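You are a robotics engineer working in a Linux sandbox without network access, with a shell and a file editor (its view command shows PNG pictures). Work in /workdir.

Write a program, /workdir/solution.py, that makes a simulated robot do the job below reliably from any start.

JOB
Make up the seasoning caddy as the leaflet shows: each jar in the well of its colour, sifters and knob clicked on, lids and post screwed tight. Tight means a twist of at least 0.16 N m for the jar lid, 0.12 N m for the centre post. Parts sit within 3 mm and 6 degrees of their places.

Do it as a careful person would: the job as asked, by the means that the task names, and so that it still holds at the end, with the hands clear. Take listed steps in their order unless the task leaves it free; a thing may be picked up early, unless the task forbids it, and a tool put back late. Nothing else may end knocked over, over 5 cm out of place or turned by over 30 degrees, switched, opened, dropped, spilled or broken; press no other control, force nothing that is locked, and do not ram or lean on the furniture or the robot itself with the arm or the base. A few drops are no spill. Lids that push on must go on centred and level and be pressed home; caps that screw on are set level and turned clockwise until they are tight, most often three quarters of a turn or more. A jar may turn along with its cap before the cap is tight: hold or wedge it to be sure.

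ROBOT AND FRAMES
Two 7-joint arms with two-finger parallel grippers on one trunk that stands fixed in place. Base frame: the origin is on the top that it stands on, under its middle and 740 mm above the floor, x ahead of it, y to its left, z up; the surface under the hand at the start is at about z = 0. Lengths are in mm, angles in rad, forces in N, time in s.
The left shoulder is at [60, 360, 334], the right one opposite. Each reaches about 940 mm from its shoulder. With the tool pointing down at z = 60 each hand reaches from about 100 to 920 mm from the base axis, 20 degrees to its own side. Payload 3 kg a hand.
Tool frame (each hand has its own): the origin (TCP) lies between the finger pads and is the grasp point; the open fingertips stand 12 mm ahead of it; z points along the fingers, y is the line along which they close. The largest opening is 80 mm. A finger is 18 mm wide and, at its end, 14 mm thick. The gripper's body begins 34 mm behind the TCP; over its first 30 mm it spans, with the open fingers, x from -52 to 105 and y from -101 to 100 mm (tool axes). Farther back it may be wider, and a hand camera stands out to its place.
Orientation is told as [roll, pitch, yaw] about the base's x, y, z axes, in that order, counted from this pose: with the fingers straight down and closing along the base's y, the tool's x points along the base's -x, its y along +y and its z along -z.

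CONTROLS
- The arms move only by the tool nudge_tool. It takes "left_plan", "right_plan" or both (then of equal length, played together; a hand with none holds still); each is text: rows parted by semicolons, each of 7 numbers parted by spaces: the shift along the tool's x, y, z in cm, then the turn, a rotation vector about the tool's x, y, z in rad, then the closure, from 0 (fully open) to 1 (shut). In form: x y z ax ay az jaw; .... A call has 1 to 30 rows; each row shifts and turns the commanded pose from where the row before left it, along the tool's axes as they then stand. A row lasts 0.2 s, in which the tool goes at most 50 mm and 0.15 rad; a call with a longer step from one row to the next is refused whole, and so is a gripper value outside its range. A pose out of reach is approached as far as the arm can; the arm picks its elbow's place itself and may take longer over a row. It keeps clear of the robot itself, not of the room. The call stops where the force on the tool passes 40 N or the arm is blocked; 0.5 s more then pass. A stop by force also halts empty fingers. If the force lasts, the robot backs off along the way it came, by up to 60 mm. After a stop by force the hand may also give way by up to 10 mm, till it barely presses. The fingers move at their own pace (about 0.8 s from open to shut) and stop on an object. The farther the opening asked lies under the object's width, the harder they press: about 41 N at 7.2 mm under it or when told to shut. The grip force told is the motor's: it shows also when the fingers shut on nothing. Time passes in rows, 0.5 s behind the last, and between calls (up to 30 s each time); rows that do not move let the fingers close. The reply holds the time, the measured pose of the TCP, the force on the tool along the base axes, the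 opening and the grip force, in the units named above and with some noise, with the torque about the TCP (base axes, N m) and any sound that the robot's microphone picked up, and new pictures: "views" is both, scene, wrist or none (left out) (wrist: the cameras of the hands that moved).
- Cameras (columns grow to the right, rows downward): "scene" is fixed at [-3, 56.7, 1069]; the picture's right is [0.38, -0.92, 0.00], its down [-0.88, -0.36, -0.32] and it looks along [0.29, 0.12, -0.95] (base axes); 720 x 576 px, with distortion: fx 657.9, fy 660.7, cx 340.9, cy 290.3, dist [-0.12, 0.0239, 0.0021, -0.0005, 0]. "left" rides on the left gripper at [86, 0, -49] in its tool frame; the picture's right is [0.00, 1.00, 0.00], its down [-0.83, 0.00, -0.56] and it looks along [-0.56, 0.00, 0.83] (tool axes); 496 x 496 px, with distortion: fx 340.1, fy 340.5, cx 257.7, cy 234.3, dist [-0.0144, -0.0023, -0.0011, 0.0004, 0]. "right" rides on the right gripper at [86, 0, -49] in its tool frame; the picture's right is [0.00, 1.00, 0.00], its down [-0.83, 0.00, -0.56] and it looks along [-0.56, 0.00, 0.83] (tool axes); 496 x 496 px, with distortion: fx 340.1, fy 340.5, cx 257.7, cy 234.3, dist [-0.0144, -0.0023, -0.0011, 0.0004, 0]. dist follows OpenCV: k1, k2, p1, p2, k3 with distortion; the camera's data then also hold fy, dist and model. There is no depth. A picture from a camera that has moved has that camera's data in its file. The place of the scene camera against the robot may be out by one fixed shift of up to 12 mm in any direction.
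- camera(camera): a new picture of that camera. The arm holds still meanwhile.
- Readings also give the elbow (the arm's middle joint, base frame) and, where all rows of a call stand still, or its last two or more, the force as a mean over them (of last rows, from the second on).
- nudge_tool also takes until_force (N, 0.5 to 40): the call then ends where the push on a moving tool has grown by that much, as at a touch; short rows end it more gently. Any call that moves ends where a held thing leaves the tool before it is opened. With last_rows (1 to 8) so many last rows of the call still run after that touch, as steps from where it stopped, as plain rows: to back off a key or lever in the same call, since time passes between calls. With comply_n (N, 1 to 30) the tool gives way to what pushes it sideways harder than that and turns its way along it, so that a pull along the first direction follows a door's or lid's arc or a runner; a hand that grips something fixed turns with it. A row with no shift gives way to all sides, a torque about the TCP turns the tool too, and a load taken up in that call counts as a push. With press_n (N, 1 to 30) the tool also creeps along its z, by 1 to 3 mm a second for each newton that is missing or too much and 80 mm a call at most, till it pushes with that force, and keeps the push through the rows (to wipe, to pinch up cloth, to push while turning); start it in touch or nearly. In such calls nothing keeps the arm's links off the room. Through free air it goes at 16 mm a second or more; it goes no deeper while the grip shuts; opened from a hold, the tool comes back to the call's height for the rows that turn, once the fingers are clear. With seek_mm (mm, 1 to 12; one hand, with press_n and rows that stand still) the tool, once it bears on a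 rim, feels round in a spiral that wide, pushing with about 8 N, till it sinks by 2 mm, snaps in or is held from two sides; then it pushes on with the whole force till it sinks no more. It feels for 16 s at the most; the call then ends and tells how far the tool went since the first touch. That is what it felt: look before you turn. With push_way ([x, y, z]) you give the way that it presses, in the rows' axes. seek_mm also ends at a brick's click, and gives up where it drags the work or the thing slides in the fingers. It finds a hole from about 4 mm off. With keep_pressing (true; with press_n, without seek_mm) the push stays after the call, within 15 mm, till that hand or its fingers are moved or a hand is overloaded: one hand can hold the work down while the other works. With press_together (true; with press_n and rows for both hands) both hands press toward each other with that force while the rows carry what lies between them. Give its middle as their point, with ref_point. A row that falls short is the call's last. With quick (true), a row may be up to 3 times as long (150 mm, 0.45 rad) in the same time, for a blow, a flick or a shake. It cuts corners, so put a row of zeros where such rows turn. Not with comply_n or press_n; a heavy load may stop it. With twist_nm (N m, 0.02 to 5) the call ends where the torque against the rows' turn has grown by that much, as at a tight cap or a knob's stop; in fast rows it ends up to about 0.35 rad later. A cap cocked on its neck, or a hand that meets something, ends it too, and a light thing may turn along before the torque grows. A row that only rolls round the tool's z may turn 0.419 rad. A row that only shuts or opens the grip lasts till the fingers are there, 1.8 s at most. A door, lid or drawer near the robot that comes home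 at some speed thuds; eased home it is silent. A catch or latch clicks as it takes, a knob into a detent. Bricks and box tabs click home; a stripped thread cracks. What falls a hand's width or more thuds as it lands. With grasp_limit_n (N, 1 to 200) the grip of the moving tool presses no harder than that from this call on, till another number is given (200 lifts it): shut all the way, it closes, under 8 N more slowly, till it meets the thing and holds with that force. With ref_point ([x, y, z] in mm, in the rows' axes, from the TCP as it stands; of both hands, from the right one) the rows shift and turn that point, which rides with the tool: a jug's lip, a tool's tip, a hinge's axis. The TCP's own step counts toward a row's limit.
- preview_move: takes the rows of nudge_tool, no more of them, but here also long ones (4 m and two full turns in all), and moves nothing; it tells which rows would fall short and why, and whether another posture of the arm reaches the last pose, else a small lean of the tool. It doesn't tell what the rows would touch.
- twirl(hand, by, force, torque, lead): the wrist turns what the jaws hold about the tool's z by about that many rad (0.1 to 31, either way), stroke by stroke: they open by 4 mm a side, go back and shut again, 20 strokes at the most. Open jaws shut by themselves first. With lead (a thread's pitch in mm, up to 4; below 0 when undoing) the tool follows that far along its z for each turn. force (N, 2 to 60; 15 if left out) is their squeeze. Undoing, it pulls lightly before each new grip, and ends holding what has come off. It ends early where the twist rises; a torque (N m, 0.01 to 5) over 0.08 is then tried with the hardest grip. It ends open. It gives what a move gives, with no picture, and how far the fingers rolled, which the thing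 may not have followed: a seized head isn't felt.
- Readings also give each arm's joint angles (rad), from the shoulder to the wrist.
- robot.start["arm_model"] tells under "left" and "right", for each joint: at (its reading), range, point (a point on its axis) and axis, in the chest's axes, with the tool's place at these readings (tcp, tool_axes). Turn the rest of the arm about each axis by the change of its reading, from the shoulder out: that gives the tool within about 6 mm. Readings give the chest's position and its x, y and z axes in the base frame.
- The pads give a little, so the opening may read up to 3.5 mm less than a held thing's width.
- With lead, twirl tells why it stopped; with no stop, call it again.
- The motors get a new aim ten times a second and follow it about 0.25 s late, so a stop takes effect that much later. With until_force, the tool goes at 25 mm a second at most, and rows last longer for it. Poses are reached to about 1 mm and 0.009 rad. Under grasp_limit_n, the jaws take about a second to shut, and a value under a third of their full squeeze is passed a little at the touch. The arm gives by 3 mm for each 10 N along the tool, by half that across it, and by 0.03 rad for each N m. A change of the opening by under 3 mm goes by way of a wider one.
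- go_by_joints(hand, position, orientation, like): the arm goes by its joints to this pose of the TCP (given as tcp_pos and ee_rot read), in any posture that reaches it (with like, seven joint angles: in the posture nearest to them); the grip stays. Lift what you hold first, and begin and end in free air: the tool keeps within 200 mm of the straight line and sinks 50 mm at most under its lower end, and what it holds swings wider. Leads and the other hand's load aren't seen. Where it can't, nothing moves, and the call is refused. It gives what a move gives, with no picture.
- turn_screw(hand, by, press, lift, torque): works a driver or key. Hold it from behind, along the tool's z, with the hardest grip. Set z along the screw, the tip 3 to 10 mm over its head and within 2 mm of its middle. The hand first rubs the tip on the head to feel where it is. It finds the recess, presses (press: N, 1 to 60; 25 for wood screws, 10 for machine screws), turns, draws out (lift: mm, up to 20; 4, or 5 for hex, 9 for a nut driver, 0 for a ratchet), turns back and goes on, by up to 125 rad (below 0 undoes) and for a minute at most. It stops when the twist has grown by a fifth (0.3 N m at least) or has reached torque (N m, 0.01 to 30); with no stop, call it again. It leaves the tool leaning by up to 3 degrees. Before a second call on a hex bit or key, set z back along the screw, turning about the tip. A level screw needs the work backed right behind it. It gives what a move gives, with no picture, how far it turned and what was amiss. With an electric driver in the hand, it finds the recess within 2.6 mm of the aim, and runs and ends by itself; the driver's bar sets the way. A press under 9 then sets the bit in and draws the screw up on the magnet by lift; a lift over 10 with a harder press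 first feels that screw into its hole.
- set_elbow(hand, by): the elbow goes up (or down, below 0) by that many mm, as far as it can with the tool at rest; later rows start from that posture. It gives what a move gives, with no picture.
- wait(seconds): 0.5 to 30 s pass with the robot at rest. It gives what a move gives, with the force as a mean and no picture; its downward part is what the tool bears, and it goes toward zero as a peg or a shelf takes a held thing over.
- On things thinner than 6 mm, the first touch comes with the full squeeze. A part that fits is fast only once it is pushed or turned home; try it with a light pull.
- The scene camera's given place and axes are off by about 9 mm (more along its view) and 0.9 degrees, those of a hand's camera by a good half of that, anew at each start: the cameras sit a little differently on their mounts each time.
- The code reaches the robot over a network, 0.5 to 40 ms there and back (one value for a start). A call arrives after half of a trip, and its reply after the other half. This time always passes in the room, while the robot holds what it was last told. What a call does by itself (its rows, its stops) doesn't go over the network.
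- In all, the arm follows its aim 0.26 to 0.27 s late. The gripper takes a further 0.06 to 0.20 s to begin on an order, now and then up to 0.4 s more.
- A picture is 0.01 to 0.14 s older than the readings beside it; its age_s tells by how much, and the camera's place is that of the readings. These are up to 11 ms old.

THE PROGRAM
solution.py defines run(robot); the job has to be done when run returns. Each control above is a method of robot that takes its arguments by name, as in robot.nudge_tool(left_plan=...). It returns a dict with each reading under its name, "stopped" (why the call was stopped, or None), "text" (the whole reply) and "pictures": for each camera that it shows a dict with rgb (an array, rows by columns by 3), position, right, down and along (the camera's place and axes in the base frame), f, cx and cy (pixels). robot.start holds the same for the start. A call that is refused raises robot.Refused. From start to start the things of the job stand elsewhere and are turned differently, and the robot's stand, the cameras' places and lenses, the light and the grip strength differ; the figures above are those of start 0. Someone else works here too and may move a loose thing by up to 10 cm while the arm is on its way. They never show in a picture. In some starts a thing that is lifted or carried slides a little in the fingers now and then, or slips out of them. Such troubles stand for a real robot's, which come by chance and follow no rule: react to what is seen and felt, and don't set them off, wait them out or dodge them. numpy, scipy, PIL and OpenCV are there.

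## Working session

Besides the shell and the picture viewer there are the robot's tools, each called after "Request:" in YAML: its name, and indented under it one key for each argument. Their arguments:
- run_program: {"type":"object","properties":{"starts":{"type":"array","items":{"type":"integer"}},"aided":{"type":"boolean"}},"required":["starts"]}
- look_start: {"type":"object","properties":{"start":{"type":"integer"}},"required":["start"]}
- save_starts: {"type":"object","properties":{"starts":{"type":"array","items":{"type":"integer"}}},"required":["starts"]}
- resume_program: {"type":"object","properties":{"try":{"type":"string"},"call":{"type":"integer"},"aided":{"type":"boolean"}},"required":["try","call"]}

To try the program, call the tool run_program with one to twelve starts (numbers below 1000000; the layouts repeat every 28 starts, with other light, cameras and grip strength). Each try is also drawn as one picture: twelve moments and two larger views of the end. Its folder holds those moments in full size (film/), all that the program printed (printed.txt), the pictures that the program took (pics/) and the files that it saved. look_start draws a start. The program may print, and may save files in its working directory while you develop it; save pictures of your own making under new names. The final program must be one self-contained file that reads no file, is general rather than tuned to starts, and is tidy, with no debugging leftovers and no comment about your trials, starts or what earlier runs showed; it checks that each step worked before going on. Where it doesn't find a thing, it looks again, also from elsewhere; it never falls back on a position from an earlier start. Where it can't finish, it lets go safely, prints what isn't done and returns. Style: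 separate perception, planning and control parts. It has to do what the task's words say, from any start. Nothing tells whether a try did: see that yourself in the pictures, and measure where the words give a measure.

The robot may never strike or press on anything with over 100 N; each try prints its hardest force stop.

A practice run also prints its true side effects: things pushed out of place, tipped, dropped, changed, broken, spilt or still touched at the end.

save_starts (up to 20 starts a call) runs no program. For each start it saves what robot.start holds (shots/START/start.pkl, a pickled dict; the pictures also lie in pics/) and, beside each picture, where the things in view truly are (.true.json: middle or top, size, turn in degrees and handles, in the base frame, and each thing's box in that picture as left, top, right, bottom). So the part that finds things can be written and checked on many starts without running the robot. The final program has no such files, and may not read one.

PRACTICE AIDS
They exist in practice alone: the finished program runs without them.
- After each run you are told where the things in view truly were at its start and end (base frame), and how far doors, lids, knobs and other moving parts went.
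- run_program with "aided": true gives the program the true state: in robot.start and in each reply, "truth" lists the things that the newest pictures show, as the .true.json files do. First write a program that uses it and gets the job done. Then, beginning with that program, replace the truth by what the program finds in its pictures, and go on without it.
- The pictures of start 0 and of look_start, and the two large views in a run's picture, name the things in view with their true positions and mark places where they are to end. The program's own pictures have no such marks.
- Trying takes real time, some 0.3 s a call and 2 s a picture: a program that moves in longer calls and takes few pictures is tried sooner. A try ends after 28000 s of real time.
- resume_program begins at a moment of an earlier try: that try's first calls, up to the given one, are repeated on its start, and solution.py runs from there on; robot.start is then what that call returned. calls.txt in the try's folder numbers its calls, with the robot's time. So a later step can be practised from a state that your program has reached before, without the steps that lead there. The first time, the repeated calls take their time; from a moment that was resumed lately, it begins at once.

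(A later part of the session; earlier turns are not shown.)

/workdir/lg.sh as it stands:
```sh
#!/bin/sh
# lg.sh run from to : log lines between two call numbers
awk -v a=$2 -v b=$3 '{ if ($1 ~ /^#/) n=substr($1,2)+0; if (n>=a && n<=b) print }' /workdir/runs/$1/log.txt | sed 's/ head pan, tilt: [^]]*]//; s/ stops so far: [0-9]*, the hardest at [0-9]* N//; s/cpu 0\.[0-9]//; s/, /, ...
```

```bash
cd /workdir; : > dev/cfg.py; ls runs; ./lg.sh 016_start9 395 470 230
```

```text
004_start0
005_start15
006_start19
007_start19
008_start1
008_start2
008_start3
008_start4
008_start5
008_start6
009_start17
009_start19
009_start20
009_start3
010_start1
010_start17
010_start19
010_start9
011_start0
011_start10
011_start6
011_start7
012_start11
012_start13
012_start18
012_start21
012_start22
012_start27
012_start3
012_start8
013_start1
013_start12
013_start14
013_start15
013_start16
013_start17
013_start19
013_start2
013_start20
013_start4
013_start5
013_start9
014_start23
014_start24
014_start25
014_start26
015_start12
015_start9
016_start12
016_start9
017_start9
018_start9
019_start9
020_start9
021_start9
  #395 camera right 
HELD lid grade 0.58 change [ 0.5  0.3  0.  -0.1  0.1 -0. ] given err [-0.4 -0.1 -0.1] tilt 1:0 seen err [-1.  -0.2 -0. ] tilt 1:0
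  #396 792.9 go_by r  p=[244.3,-88.2,34.1] e=[0,0.2,0.78] F=[-0.5,0.4,0.2] T=[-0.06,0.02,-0.02] op=45.9 
  #397 795.4 nudge18 r {'until_force': 4} p=[244.0,-87.6,22.0] e=[0,0.2,0.78] F=[-0.3,-0.6,0.9] T=[-0.03,0,0.0] op=45.9  stopped in row 10 (right hand): the force on the tool changed by as much as was asked; the commanded pose now
LOWERED to -0.2
  #398 796.5 nudge1 r  p=[242.9,-88.1,21.9] e=[0,0.2,0.78] F=[0.2,0.2,0.2] T=[0.02,0,-0.01] op=60.9 
  #399 798.1 nudge5 r  p=[249.6,-81.3,75.7] e=[0,0.2,0.78] F=[-0.8,0.6,0.4] T=[-0.01,-0.01,-0.01] op=60.9 
ADVANCE lid at call 399
MOVE lid right from [244.  -88.   18.3] to seat [289.  277.8  88.5] cost 3.3
  #400 801.0 go_by r  p=[243.8,-87.6,77.5] e=[0,0,1.04] F=[-0.2,0,-0.6] T=[0,-0.02,0.02] op=60.9 
  #401 camera right 
CONFIRM lid True grades [0.62,0.66] moved [-1.3 -0.2 -0. ] at [242.7 -88.2  18.3] err [-1.3 -0.2 -0.7] tilt 0:0
  #402 804.8 nudge15 r {'until_force': 5} p=[242.6,-88.5,22.8] e=[0,0,1.05] F=[-0.4,-0.3,0.3] T=[-0.01,-0.01,0.03] op=60.9 
  #403 806.3 nudge1 r  p=[242.6,-88.5,22.9] e=[0,0,1.05] F=[-0.4,0,0.4] T=[-0.02,0.02,0] op=46.1 
  #404 camera right 
HELD lid grade 0.14 change [0.1 0.3 0.  0.2 0.6 0. ] given err [-0.3 -1.2 -0.7] tilt 0:0 seen err [-0.6 -1.3 -0.8] tilt 1:0
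  #405 808.1 nudge4 r  p=[243.6,-89.1,65.5] e=[0.01,0,1.05] F=[0.1,0.1,-0.7] T=[0,-0.03,0.01] op=46.1 
  #406 go_by_joints go_by_joints was refused: it found no way there; nothing moved [1.63,-0.35,-0.44,2.28,0.16,0.24,-1.19]
RECOVER go_by_joints was refused: it found no way there; nothing moved
  #407 810.5 wait r {'seconds': 1.0} p=[243.8,-88.9,65.4] e=[0,0,1.05] F=[-0.5,-0.1,-0.9] T=[0,0.0,-0.02] op=46.1 
  #408 816.4 go_by r  p=[430.3,11.4,325.9] e=[-0.51,-0.3,2.18] F=[0.1,0,-0.1] T=[0,-0.01,0.01] op=46.1 cpu 1.1
  #409 820.9 go_by r  p=[244.3,-88.5,64.6] e=[0,0,-1.57] F=[0.6,-0.5,0.2] T=[0,0.01,0.01] op=46.1 
  #410 camera right 
HELD lid grade 0.45 change [-1.   0.5 -0.1 -0.   0.2  0. ] given err [ 0.6  0.4 -0.1] tilt 1:0 seen err [ 1.1 -0.6  0.1] tilt 1:0
  #411 822.4 go_by r  p=[244.0,-87.5,34.7] e=[0,0,-1.57] F=[0.9,0.8,0.3] T=[-0.02,-0.02,-0.03] op=46.1 
  #412 825.0 nudge18 r {'until_force': 4} p=[243.9,-88.3,22.8] e=[0,0,-1.57] F=[0.5,-0.2,-0.1] T=[0,-0.01,0.01] op=46.1  stopped in row 10 (right hand): the force on the tool changed by as much as was asked; the commanded pose now
LOWERED to -0.1
  #413 826.0 nudge1 r  p=[243.9,-88.3,22.8] e=[0,0,-1.57] F=[-0.8,-0.2,-0.3] T=[0.02,-0.02,0] op=60.9 
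  #414 827.6 nudge5 r  p=[244.2,-88.4,76.8] e=[0,0,-1.57] F=[-0.1,0.4,0.6] T=[-0.02,0.01,0.02] op=60.9 
ADVANCE lid at call 414
MOVE lid right from [244.  -88.   18.3] to seat [289.  277.8  88.5] cost 3.3
  #415 829.4 go_by r  p=[244.2,-88.1,77.7] e=[0,0,-1.83] F=[-0.3,0.3,0.4] T=[0,0.02,0] op=60.9 
  #416 camera right 
CONFIRM lid True grades [0.53,0.53] moved [ 0.8 -2.  -0. ] at [244.8 -90.   18.3] err [ 0.8  0.  -0.7] tilt 0:0
  #417 833.1 nudge15 r {'until_force': 5} p=[244.3,-89.6,22.9] e=[0,0.01,-1.8] F=[0.1,-0.7,-0.7] T=[-0.02,0,-0.02] op=60.9 
  #418 834.8 nudge1 r  p=[244.3,-89.5,22.8] e=[0,0.01,-1.8] F=[0,0.4,0.3] T=[0,0.01,-0.01] op=46.1 
  #419 camera right 
HELD lid grade 0.5 change [ 0.1  0.7  0.2 -0.3  0.6  0. ] given err [ 0.2  0.2 -0.7] tilt 0:0 seen err [ 1.   0.1 -0.9] tilt 1:0
  #420 836.3 nudge4 r  p=[244.3,-88.2,65.2] e=[0,0,-1.79] F=[0.4,0.3,0.2] T=[0,-0.02,0] op=46.1 
  #421 839.4 go_by r  p=[341.3,137.0,596.8] e=[1.15,0.24,-1.21] F=[-0.1,0.3,0] T=[0.04,0.02,0] op=46.1 cpu 1.1
  #422 841.9 go_by r  p=[289.1,278.2,145.6] e=[0,0.0,-1.56] F=[-0.3,1.3,0.3] T=[0.02,-0.02,-0.02] op=46.1 
  #423 camera right 
HELD lid grade -0.2 change [ 0.2 -0.1  0.3  0.2  0.1  0. ] given err [ 0.9 -0.  -0.1] tilt 1:0 seen err [ 0.8  0.1 -0.4] tilt 1:0
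CONFIRM sifter True grades [0.54] moved [-1.5  0.6 -0. ] at [287.5 278.3 102.8] err [ 0.5  0.3 -0.2] tilt 0:0
  #424 843.3 go_by r  p=[287.4,279.0,130.1] e=[0,0.01,-1.56] F=[-0.2,0.5,-0.5] T=[-0.01,0.01,0] op=46.1 
  #425 846.8 nudge18 r {'until_force': 5} p=[288.0,278.1,109.2] e=[0,0,-1.56] F=[0.3,-0.2,0.3] T=[-0.01,-0.02,0.03] op=46.1  stopped in row 15 (right hand): the force on the tool changed by as much as was asked; the commanded pose
LOWERED to 0.8
  #426 853.4 nudge29 r {'twist_nm': 0.24,'press_n': 4} p=[287.8,278.6,107.2] e=[0,0,1.82] F=[-0.4,-1.6,3.4] T=[0,-0.06,0.01] op=46.1 
  #427 854.5 nudge1 r  p=[287.6,278.7,106.0] e=[0,0,1.82] F=[0.4,-0.8,0.5] T=[-0.01,-0.01,-0.02] op=57.1 
  #428 856.6 nudge8 r  p=[287.4,278.7,105.9] e=[0,0.01,-1.55] F=[0.4,0,-1.1] T=[0.01,-0.03,-0.01] op=57.1 
  #429 857.4 nudge1 r  p=[287.1,277.5,105.6] e=[0,0.01,-1.56] F=[-0.1,-0.7,0.5] T=[-0.01,0.04,0.02] op=57.1 
  #430 858.8 nudge1 r  p=[287.1,277.6,104.9] e=[0,0.01,-1.56] F=[0.5,-0.1,-0.9] T=[-0.04,-0.02,0.02] op=46.2 
  #431 865.4 nudge29 r {'twist_nm': 0.24,'press_n': 4} p=[287.6,278.9,103.0] e=[0,0,1.82] F=[1.5,-2.6,5.0] T=[-0.03,-0.2,0.03] op=46.2 
  #432 866.9 nudge1 r  p=[287.5,278.7,102.8] e=[0,0,1.82] F=[0.1,-0.9,0.4] T=[0.04,0.03,0.01] op=57.4 
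  #433 869.0 nudge8 r  p=[286.6,279.7,101.3] e=[-0.01,0,-1.55] F=[0.9,-0.1,0.1] T=[0.01,-0.01,-0.02] op=57.4 
  #434 869.8 nudge1 r  p=[287.5,277.9,101.7] e=[-0.01,0,-1.56] F=[-0.7,-0.3,0.5] T=[0,0.0,0.03] op=57.4 
  #435 871.5 nudge1 r  p=[287.6,278.0,101.8] e=[-0.01,0,-1.56] F=[-0.7,0.2,0.5] T=[-0.02,-0.02,-0.01] op=45.9 
  #436 875.9 nudge29 r {'twist_nm': 0.24,'press_n': 4} p=[287.5,277.7,100.5] e=[-0.01,0,2.98] F=[0.7,0.6,-0.1] T=[0,0.01,-0.01] op=45.9  stopped in row 19 (right hand): the torque grew by the amount asked; the commanded pose is no
  #437 876.9 nudge1 r  p=[287.5,277.7,100.4] e=[-0.01,0,2.98] F=[-0.2,0.2,-0.1] T=[0,0.01,0] op=60.9 
  #438 878.4 nudge5 r  p=[286.4,277.5,155.3] e=[-0.01,0,2.98] F=[0.5,-0.5,0.4] T=[0.04,0.02,-0.01] op=60.9 
ADVANCE post at call 438
MOVE post left from [394.  619.   76.2] to seat [309.7 209.9  27.4] cost 4.3
  #439 880.6 go_by r  p=[285.1,276.4,188.8] e=[-0.01,0,2.98] F=[1.4,-0.1,-0.6] T=[0.01,0.03,0.01] op=60.9 cpu 1.4
  #440 882.6 go_by r  p=[614.8,-160.4,321.8] e=[-0.04,0.12,1.53] F=[-0.2,0.1,0.3] T=[-0.02,-0.02,0] op=60.9 
  #441 884.6 go_by r  p=[466.3,-600.6,421.9] e=[-0.09,0.08,0.04] F=[0.3,-0.4,0.6] T=[0.02,0,0.0] op=60.9 
  #442 886.5 go_by r  p=[118.8,-694.1,470.3] e=[0,0,-1.4] F=[-0.6,-0.6,0.3] T=[0,0.02,-0.01] op=60.9 
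  #443 888.5 go_by l  p=[394.0,619.0,174.9] e=[0,0,0.72] F=[0.3,0.7,0.2] T=[0.01,0,0.01] op=53.4 
  #444 889.5 nudge1 l  p=[393.8,619.0,174.7] e=[0,0,0.71] F=[-0.3,-0.1,0.1] T=[-0.03,0,0.01] op=36.2 
  #445 camera left 
CONFIRM post True grades [0.61,0.45,0.58,0.64,0.36,0.65] moved [-0.1  0.2 -0. ] at [394.  619.2  76.2] 
  #446 893.6 nudge15 l {'until_force': 5} p=[393.8,618.4,119.9] e=[0,0,0.66] F=[-1.2,0.2,0.3] T=[0,-0.01,-0.02] op=36.2 
  #447 894.5 nudge1 l  p=[393.8,618.4,120.0] e=[0,0,0.66] F=[-0.5,-0.8,-0.3] T=[-0.04,-0.02,-0.01] op=21.1 
  #448 camera left 
HELD post grade 0.66 change [-0.9  0.   0.5 -0.5  0.1  0.1] given  seen 
  #449 896.1 nudge4 l  p=[394.7,618.8,160.6] e=[0,0,0.66] F=[-0.3,-0.6,-0.6] T=[-0.03,0.01,0.02] op=21.1 
  #450 898.6 go_by l  p=[442.0,427.6,351.7] e=[-0.03,-0.06,-0.43] F=[0,-0.5,-0.6] T=[0.02,0.03,0] op=21.1 
  #451 900.4 go_by l  p=[309.6,209.5,461.2] e=[0,0.0,-1.57] F=[0,0.0,0.7] T=[0.01,0.01,-0.01] op=21.1 
  #452 902.1 go_by l  p=[309.8,209.1,181.5] e=[0,0.0,-1.57] F=[0.7,1.3,0.1] T=[0.03,0.01,0] op=21.1 
  #453 camera left 
HELD post grade 0.68 change [ 0.8 -0.   0.1  0.2 -0.1 -0.1] given  seen 
CONFIRM caddy True grades [0.47,0.72] moved [ 0.3 -0.   0. ] at [309.9 209.9  19.6] err [-0.1 -0.1 -0.4] tilt 0:0
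  #454 903.3 go_by l  p=[309.7,209.7,173.4] e=[0,0.0,-1.57] F=[0.2,-0.1,-0.1] T=[0,-0.01,-0.02] op=21.1 
  #455 904.2 go_by l  p=[309.8,209.8,173.6] e=[0,0.0,-1.57] F=[0,0.2,-0.4] T=[0,0.01,-0.03] op=21.1 
  #456 908.1 nudge21 l {'until_force': 5} p=[310.2,210.6,143.3] e=[0,0,-1.57] F=[0.1,-0.9,-0.3] T=[0.01,0.05,-0.02] op=21.1  stopped in row 17 (left hand): the force on the tool changed by as much as was asked; the commanded pose 
LOWERED to 0.7
  #457 910.0 nudge6 l {'twist_nm': 0.19,'press_n': 4} p=[310.5,210.5,143.2] e=[0,0,-2.17] F=[-1.4,0.1,4.5] T=[-0.05,0.03,-0.01] op=21.1 
  #458 911.5 nudge1 l  p=[310.5,210.5,143.1] e=[0,0,-2.17] F=[-0.4,-0.3,-0.3] T=[0.02,0.01,-0.01] op=32.2 
  #459 913.6 nudge8 l  p=[309.7,208.9,141.8] e=[0,0,0.73] F=[0.3,0.3,-0.6] T=[0.03,0.01,-0.01] op=32.2 
  #460 914.4 nudge1 l  p=[309.7,210.4,142.9] e=[0,0,0.73] F=[0.5,-0.7,-0.4] T=[0,0.02,0.01] op=32.2 
  #461 915.3 nudge1 l  p=[310.1,210.1,142.8] e=[0,0,0.73] F=[0.6,-1.6,0.1] T=[-0.02,-0.03,0] op=21.2 
  #462 921.7 nudge28 l {'twist_nm': 0.19,'press_n': 4} p=[310.4,210.6,142.6] e=[0,0,-2.08] F=[0.1,-2.1,3.2] T=[-0.08,-0.05,0.05] op=21.2 
RECOVER the hand has no room to turn the post
  #463 923.2 wait r {'seconds': 1.0} p=[119.0,-695.2,470.3] e=[0,0.0,-1.4] F=[0.3,0.4,0.1] T=[0,-0.01,0.02] op=60.9 
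  #464 926.5 go_by l  p=[310.0,210.4,282.7] e=[0,0,-2.08] F=[-0.3,0.1,-12.3] T=[-0.01,0.01,-0.02] op=21.2 cpu 1.0
  #465 928.8 go_by l  p=[315.7,623.9,267.1] e=[0,0,-2.1] F=[0.6,-0.2,-11.7] T=[-0.02,0.02,-0.02] op=21.2 
  #466 930.8 go_by l  p=[316.2,623.4,161.9] e=[0,0,-2.1] F=[-0.9,-0.1,-12.0] T=[-0.01,0.04,0] op=21.2 
  #467 camera left 
HELD post grade 0.6 change [ 1.  -0.2 -0.   0.5  0.3 -0.1] given  seen 
  #468 931.8 go_by l  p=[316.7,623.7,150.5] e=[0.01,0,-2.1] F=[2.9,-2.5,-0.7] T=[0.07,0.02,-0.01] op=21.2 
  #469 932.6 go_by l  p=[316.7,623.7,150.5] e=[0.01,0,-2.1] F=[1.6,-2.0,1.5] T=[0.05,0.03,-0.03] op=21.2 
  #470 933.5 nudge22 l {'until_force': 4} p=[315.6,622.7,150.9] e=[0.01,-0.01,-2.09] F=[-2.1,-0.7,-9.0] T=[0.03,-0.01,0] op=21.2  stopped in row 2 (left hand): the force on the tool changed by as much as was asked; the commanded p
LOWERED to 30.8
```

```bash
cd /workdir; export OMP_NUM_THREADS=1 OPENBLAS_NUM_THREADS=1; cat dev/j1.py dev/rec.py; python -m dev.j1 2>&1 | tail -30
```

```text
from dev.rec import *
A=[];R=[]
for f in glob.glob('runs/01[3-9]_*/rec.pkl')+glob.glob('runs/0[2-9]*/rec.pkl'):
    r=rec(f.split('/')[1]);st=r['start']
    for c,k,rep in r['rec']:
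        if c=='go_by_joints':
            h=k['hand'];q0=np.array(st[h+'_joint angles']);q=np.array(k['like'])
            (A if rep else R).append((h,q0,q,np.array(rep[h+'_joint angles']) if rep else None,f))
        if rep and 'left_tcp_pos' in rep:st=rep
def feats(h,q0,q):
    P=np.linspace(q0,q,15);links,tool=ARMS[h].balls(P);hand=carry_balls(tool,hand_balls(80))
    t=tool[:,:3,3];d=unit(t[-1]-t[0]);off=length((t-t[0])-((t-t[0])@d)[:,None]*d).max();sink=min(t[0,2],t[-1,2])-t[:,2].min()
    return np.array([ball_gap(hand,links[:,LINK_OF_BALL<=1]).min(),ball_gap(links[:,LINK_OF_BALL>=4],links[:,LINK_OF_BALL<=1]).min(),ball_gap(hand,links[:,(LINK_OF_BALL>=2)&(LINK_OF_BALL<=4)]).min(),off,sink])
Q=np.array([a[2] for a in A]);print(len(A),len(R));print(np.percentile(Q,[0,1,99,100],0));print('like dev',np.percentile([abs(a[2]-a[3]).max() for a in A],[50,90,99,100]))
F=np.array([feats(*a[:3]) for a in A]);print(np.percentile(F,[0,1,5,99,100],0));seen=set()
for h,q0,q,_,f in R:
    if tuple(q) in seen:continue
    seen.add(tuple(q));print(f[5:16],h[0],q0,q,feats(h,q0,q).round())
def cam(h,q0,q):
    links,tool=ARMS[h].balls(np.linspace(q0,q,15));return ball_gap(carry_balls(tool,HAND_BALLS[-3:]),links[:,(LINK_OF_BALL>=2)&(LINK_OF_BALL<=4)]).min()
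print('acc',np.sort([cam(*a[:3]) for a in A])[:14].round());print('ref',np.round([cam(*a[:3]) for a in R]))
for a in A:
    if a[2][5]<0.12:print(a[0][0],a[2][3:],round(cam(a[0],a[2],a[2])),end=' | ')
from dev.p0 import *
def rec(folder):return pickle.load(open(f'/workdir/runs/{folder}/rec.pkl','rb'))
def truth0(r):
    T=[]
    for rep in [r['start']]+[x[2] for x in r['rec'] if x[2]]:
        for t in rep.get('truth',[]):
            if t['name'] in NAME and not any(u['name']==t['name'] and length(np.array(u['centre'])-t['centre'])<5 for u in T):T.append(t)
    return T
def restore(job,st,sums):
    s=job.scene
    s.parts=[Part(n,p) for n,p,_ in st['parts']]
    for p,(_,_,b) in zip(s.parts,st['parts']):p.base=None if b is None else s.parts[b]
    s.leaflets,s.clutter,s.walls,s.near_walls=st['leaflets'],st['clutter'],st['walls'],st['near_walls']
    s.table.sums=sums;s.floor=s.table.heights()
    for h,c in job.cameras.items():c.mount,c.error,c.cast=st['cams'][h]
if __name__=='__main__':
  for f in sys.argv[1:]:
    r=rec(f.split('/')[-1]);T=truth0(r);out=[]
    for n,pose,_ in r['check'][0]['parts']:
        p=Part(n,pose);c=[t for t in T if NAME[t['name']]==n]
        if not c:out.append(n+' untold');continue
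        t=min(c,key=lambda t:length(p.middle-t['centre']));e=p.middle-t['centre']
        if length(e)>2.5 or abs(np.degrees(lean(pose))-t['tilt'])>3:out.append(f"{n} {e.round(0)} {np.degrees(lean(pose)):.0f}:{t['tilt']}")
    print(f,' | '.join(out))
1413 24
[[-1.93 -1.21 -1.87  0.53 -2.72 -0.47 -3.39]
 [-1.47 -0.89 -0.89  1.15 -0.9   0.01 -3.25]
 [ 1.43  1.07  1.14  2.98  1.19  1.96  1.68]
 [ 2.    1.5   1.82  2.99  1.98  2.49  1.88]]
like dev [0.02 0.07 0.16 1.77]
[[ 35.17  34.21  11.65   0.     0.  ]
 [ 61.78  62.2   11.66   0.     0.  ]
 [110.42  83.74  11.76   0.     0.  ]
 [505.25 227.2   53.59 112.99   9.1 ]
 [568.42 233.83  62.06 169.37  96.17]]
014_start25 l [ 0.97 -0.23 -1.13  2.42 -1.22 -0.49  0.95] [ 1.71 -0.01 -1.46  2.61 -1.91 -0.46  0.58] [153.  79.  16.  44.   0.]
013_start15 l [ 0.52  0.3  -0.02  2.32 -0.51  1.65 -0.27] [ 1.09 -0.03 -0.04  3.   -0.99  1.29 -0.15] [39. 46. 20. 11.  0.]
014_start23 l [ 0.38 -0.82 -0.25  2.27 -0.88  0.16  0.29] [ 1.26 -0.31 -1.09  2.48 -1.82 -0.2   0.25] [231. 121.  14.  74.   0.]
014_start23 l [ 0.16 -0.38 -0.29  2.52 -0.9   0.21 -0.17] [ 0.78 -0.9  -0.64  2.44 -1.85  0.02  0.09] [281. 139.  16.  26.   0.]
014_start23 l [-1.31 -0.11  0.9   2.18  1.58  0.03 -0.07] [-1.36  0.05  1.39  2.43  2.18 -0.27 -0.27] [192. 149.  19.  29.   0.]
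014_start23 l [-0.94 -0.16  0.61  2.22  0.81 -0.15 -0.89] [-0.78 -0.42  1.06  2.5   1.55 -0.31 -0.49] [257. 141.  16.  31.   0.]
014_start23 l [-0.94 -0.16  0.61  2.22  0.81 -0.15 -0.89] [-0.21  0.36  0.01  2.23 -0.01  0.55  1.37] [386. 170.  15.  61.   0.]
013_start9/ l [-0.47 -0.62  0.04  2.81  0.03  0.96 -0.45] [ 0.05 -1.25  0.47  2.34  0.51  1.16 -0.71] [172. 102.  20. 111.   0.]
014_start26 l [ 1.5   0.39 -1.87  2.07 -2.72 -0.47 -3.04] [ 0.63  0.29 -2.01  2.89 -2.53 -0.46 -2.87] [ 26.  16.  51. 110.   0.]
014_start26 l [ 1.5   0.39 -1.87  2.07 -2.72 -0.47 -3.04] [ 0.57  0.34 -1.98  2.91 -2.42 -0.48 -1.42] [ 44.  15.  13. 108.   0.]
014_start26 l [ 0.2  -0.65 -0.47  2.28 -0.86  0.6  -1.66] [-0.43 -1.17  0.22  2.38  0.05  1.15 -0.96] [276. 155.  12.  49.   0.]
016_start9/ l [ 0.65 -0.22 -0.06  2.12 -0.03  0.9  -0.74] [ 1.53  0.46  0.03  2.22 -0.02  0.47 -0.88] [402. 172.  16.  97.   0.]
016_start9/ r [ 0.38 -0.04  0.13  2.52  0.01  0.67 -0.02] [ 1.2   0.6   0.04  1.69 -0.03  0.86 -2.21] [290. 139.  12.  59.   0.]
016_start9/ r [ 1.81  0.12 -0.69  2.91  0.54  0.16 -0.46] [ 1.63 -0.35 -0.44  2.28  0.16  0.24 -1.19] [157.  88.  12.  83.   0.]
acc [14. 14. 14. 14. 14. 14. 14. 14. 14. 14. 14. 14. 14. 14.]
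ref [16. 20. 14. 16. 19. 31. 15. 29. 92. 66. 66. 66. 66. 66. 66. 66. 66. 66. 66. 66. 49. 40. 18. 30.]
r [ 2.53  0.11 -0.02  1.59] 48 | r [ 2.43 -0.01 -0.09  1.37] 39 | l [ 2.59 -0.61 -0.04  0.99] 26 | l [ 2.42 -1.21 -0.47  0.94] 24 | l [ 2.39 -0.6   0.01  0.23] 15 | r [ 2.25 -0.22 -0.16  1.64] 49 | r [2.33 0.19 0.06 1.88] 59 | r [ 2.62 -0.02 -0.05  1.69] 52 | r [ 2.51 -0.14 -0.12  1.46] 42 | r [ 2.62  0.02 -0.05  1.65] 50 | l [ 2.18  1.57  0.02 -0.07] 19 | l [ 2.22  0.79 -0.15 -0.87] 45 | r [ 2.51 -0.14 -0.12  1.46] 42 | r [ 2.62 -0.02 -0.05  1.69] 51 | r [ 2.5  -0.14 -0.12  1.46] 42 | r [ 2.58  0.01 -0.1   1.49] 44 | l [ 2.07 -2.72 -0.47 -3.05] 92 | l [ 2.17 -1.8   0.07 -2.35] 90 | 
```

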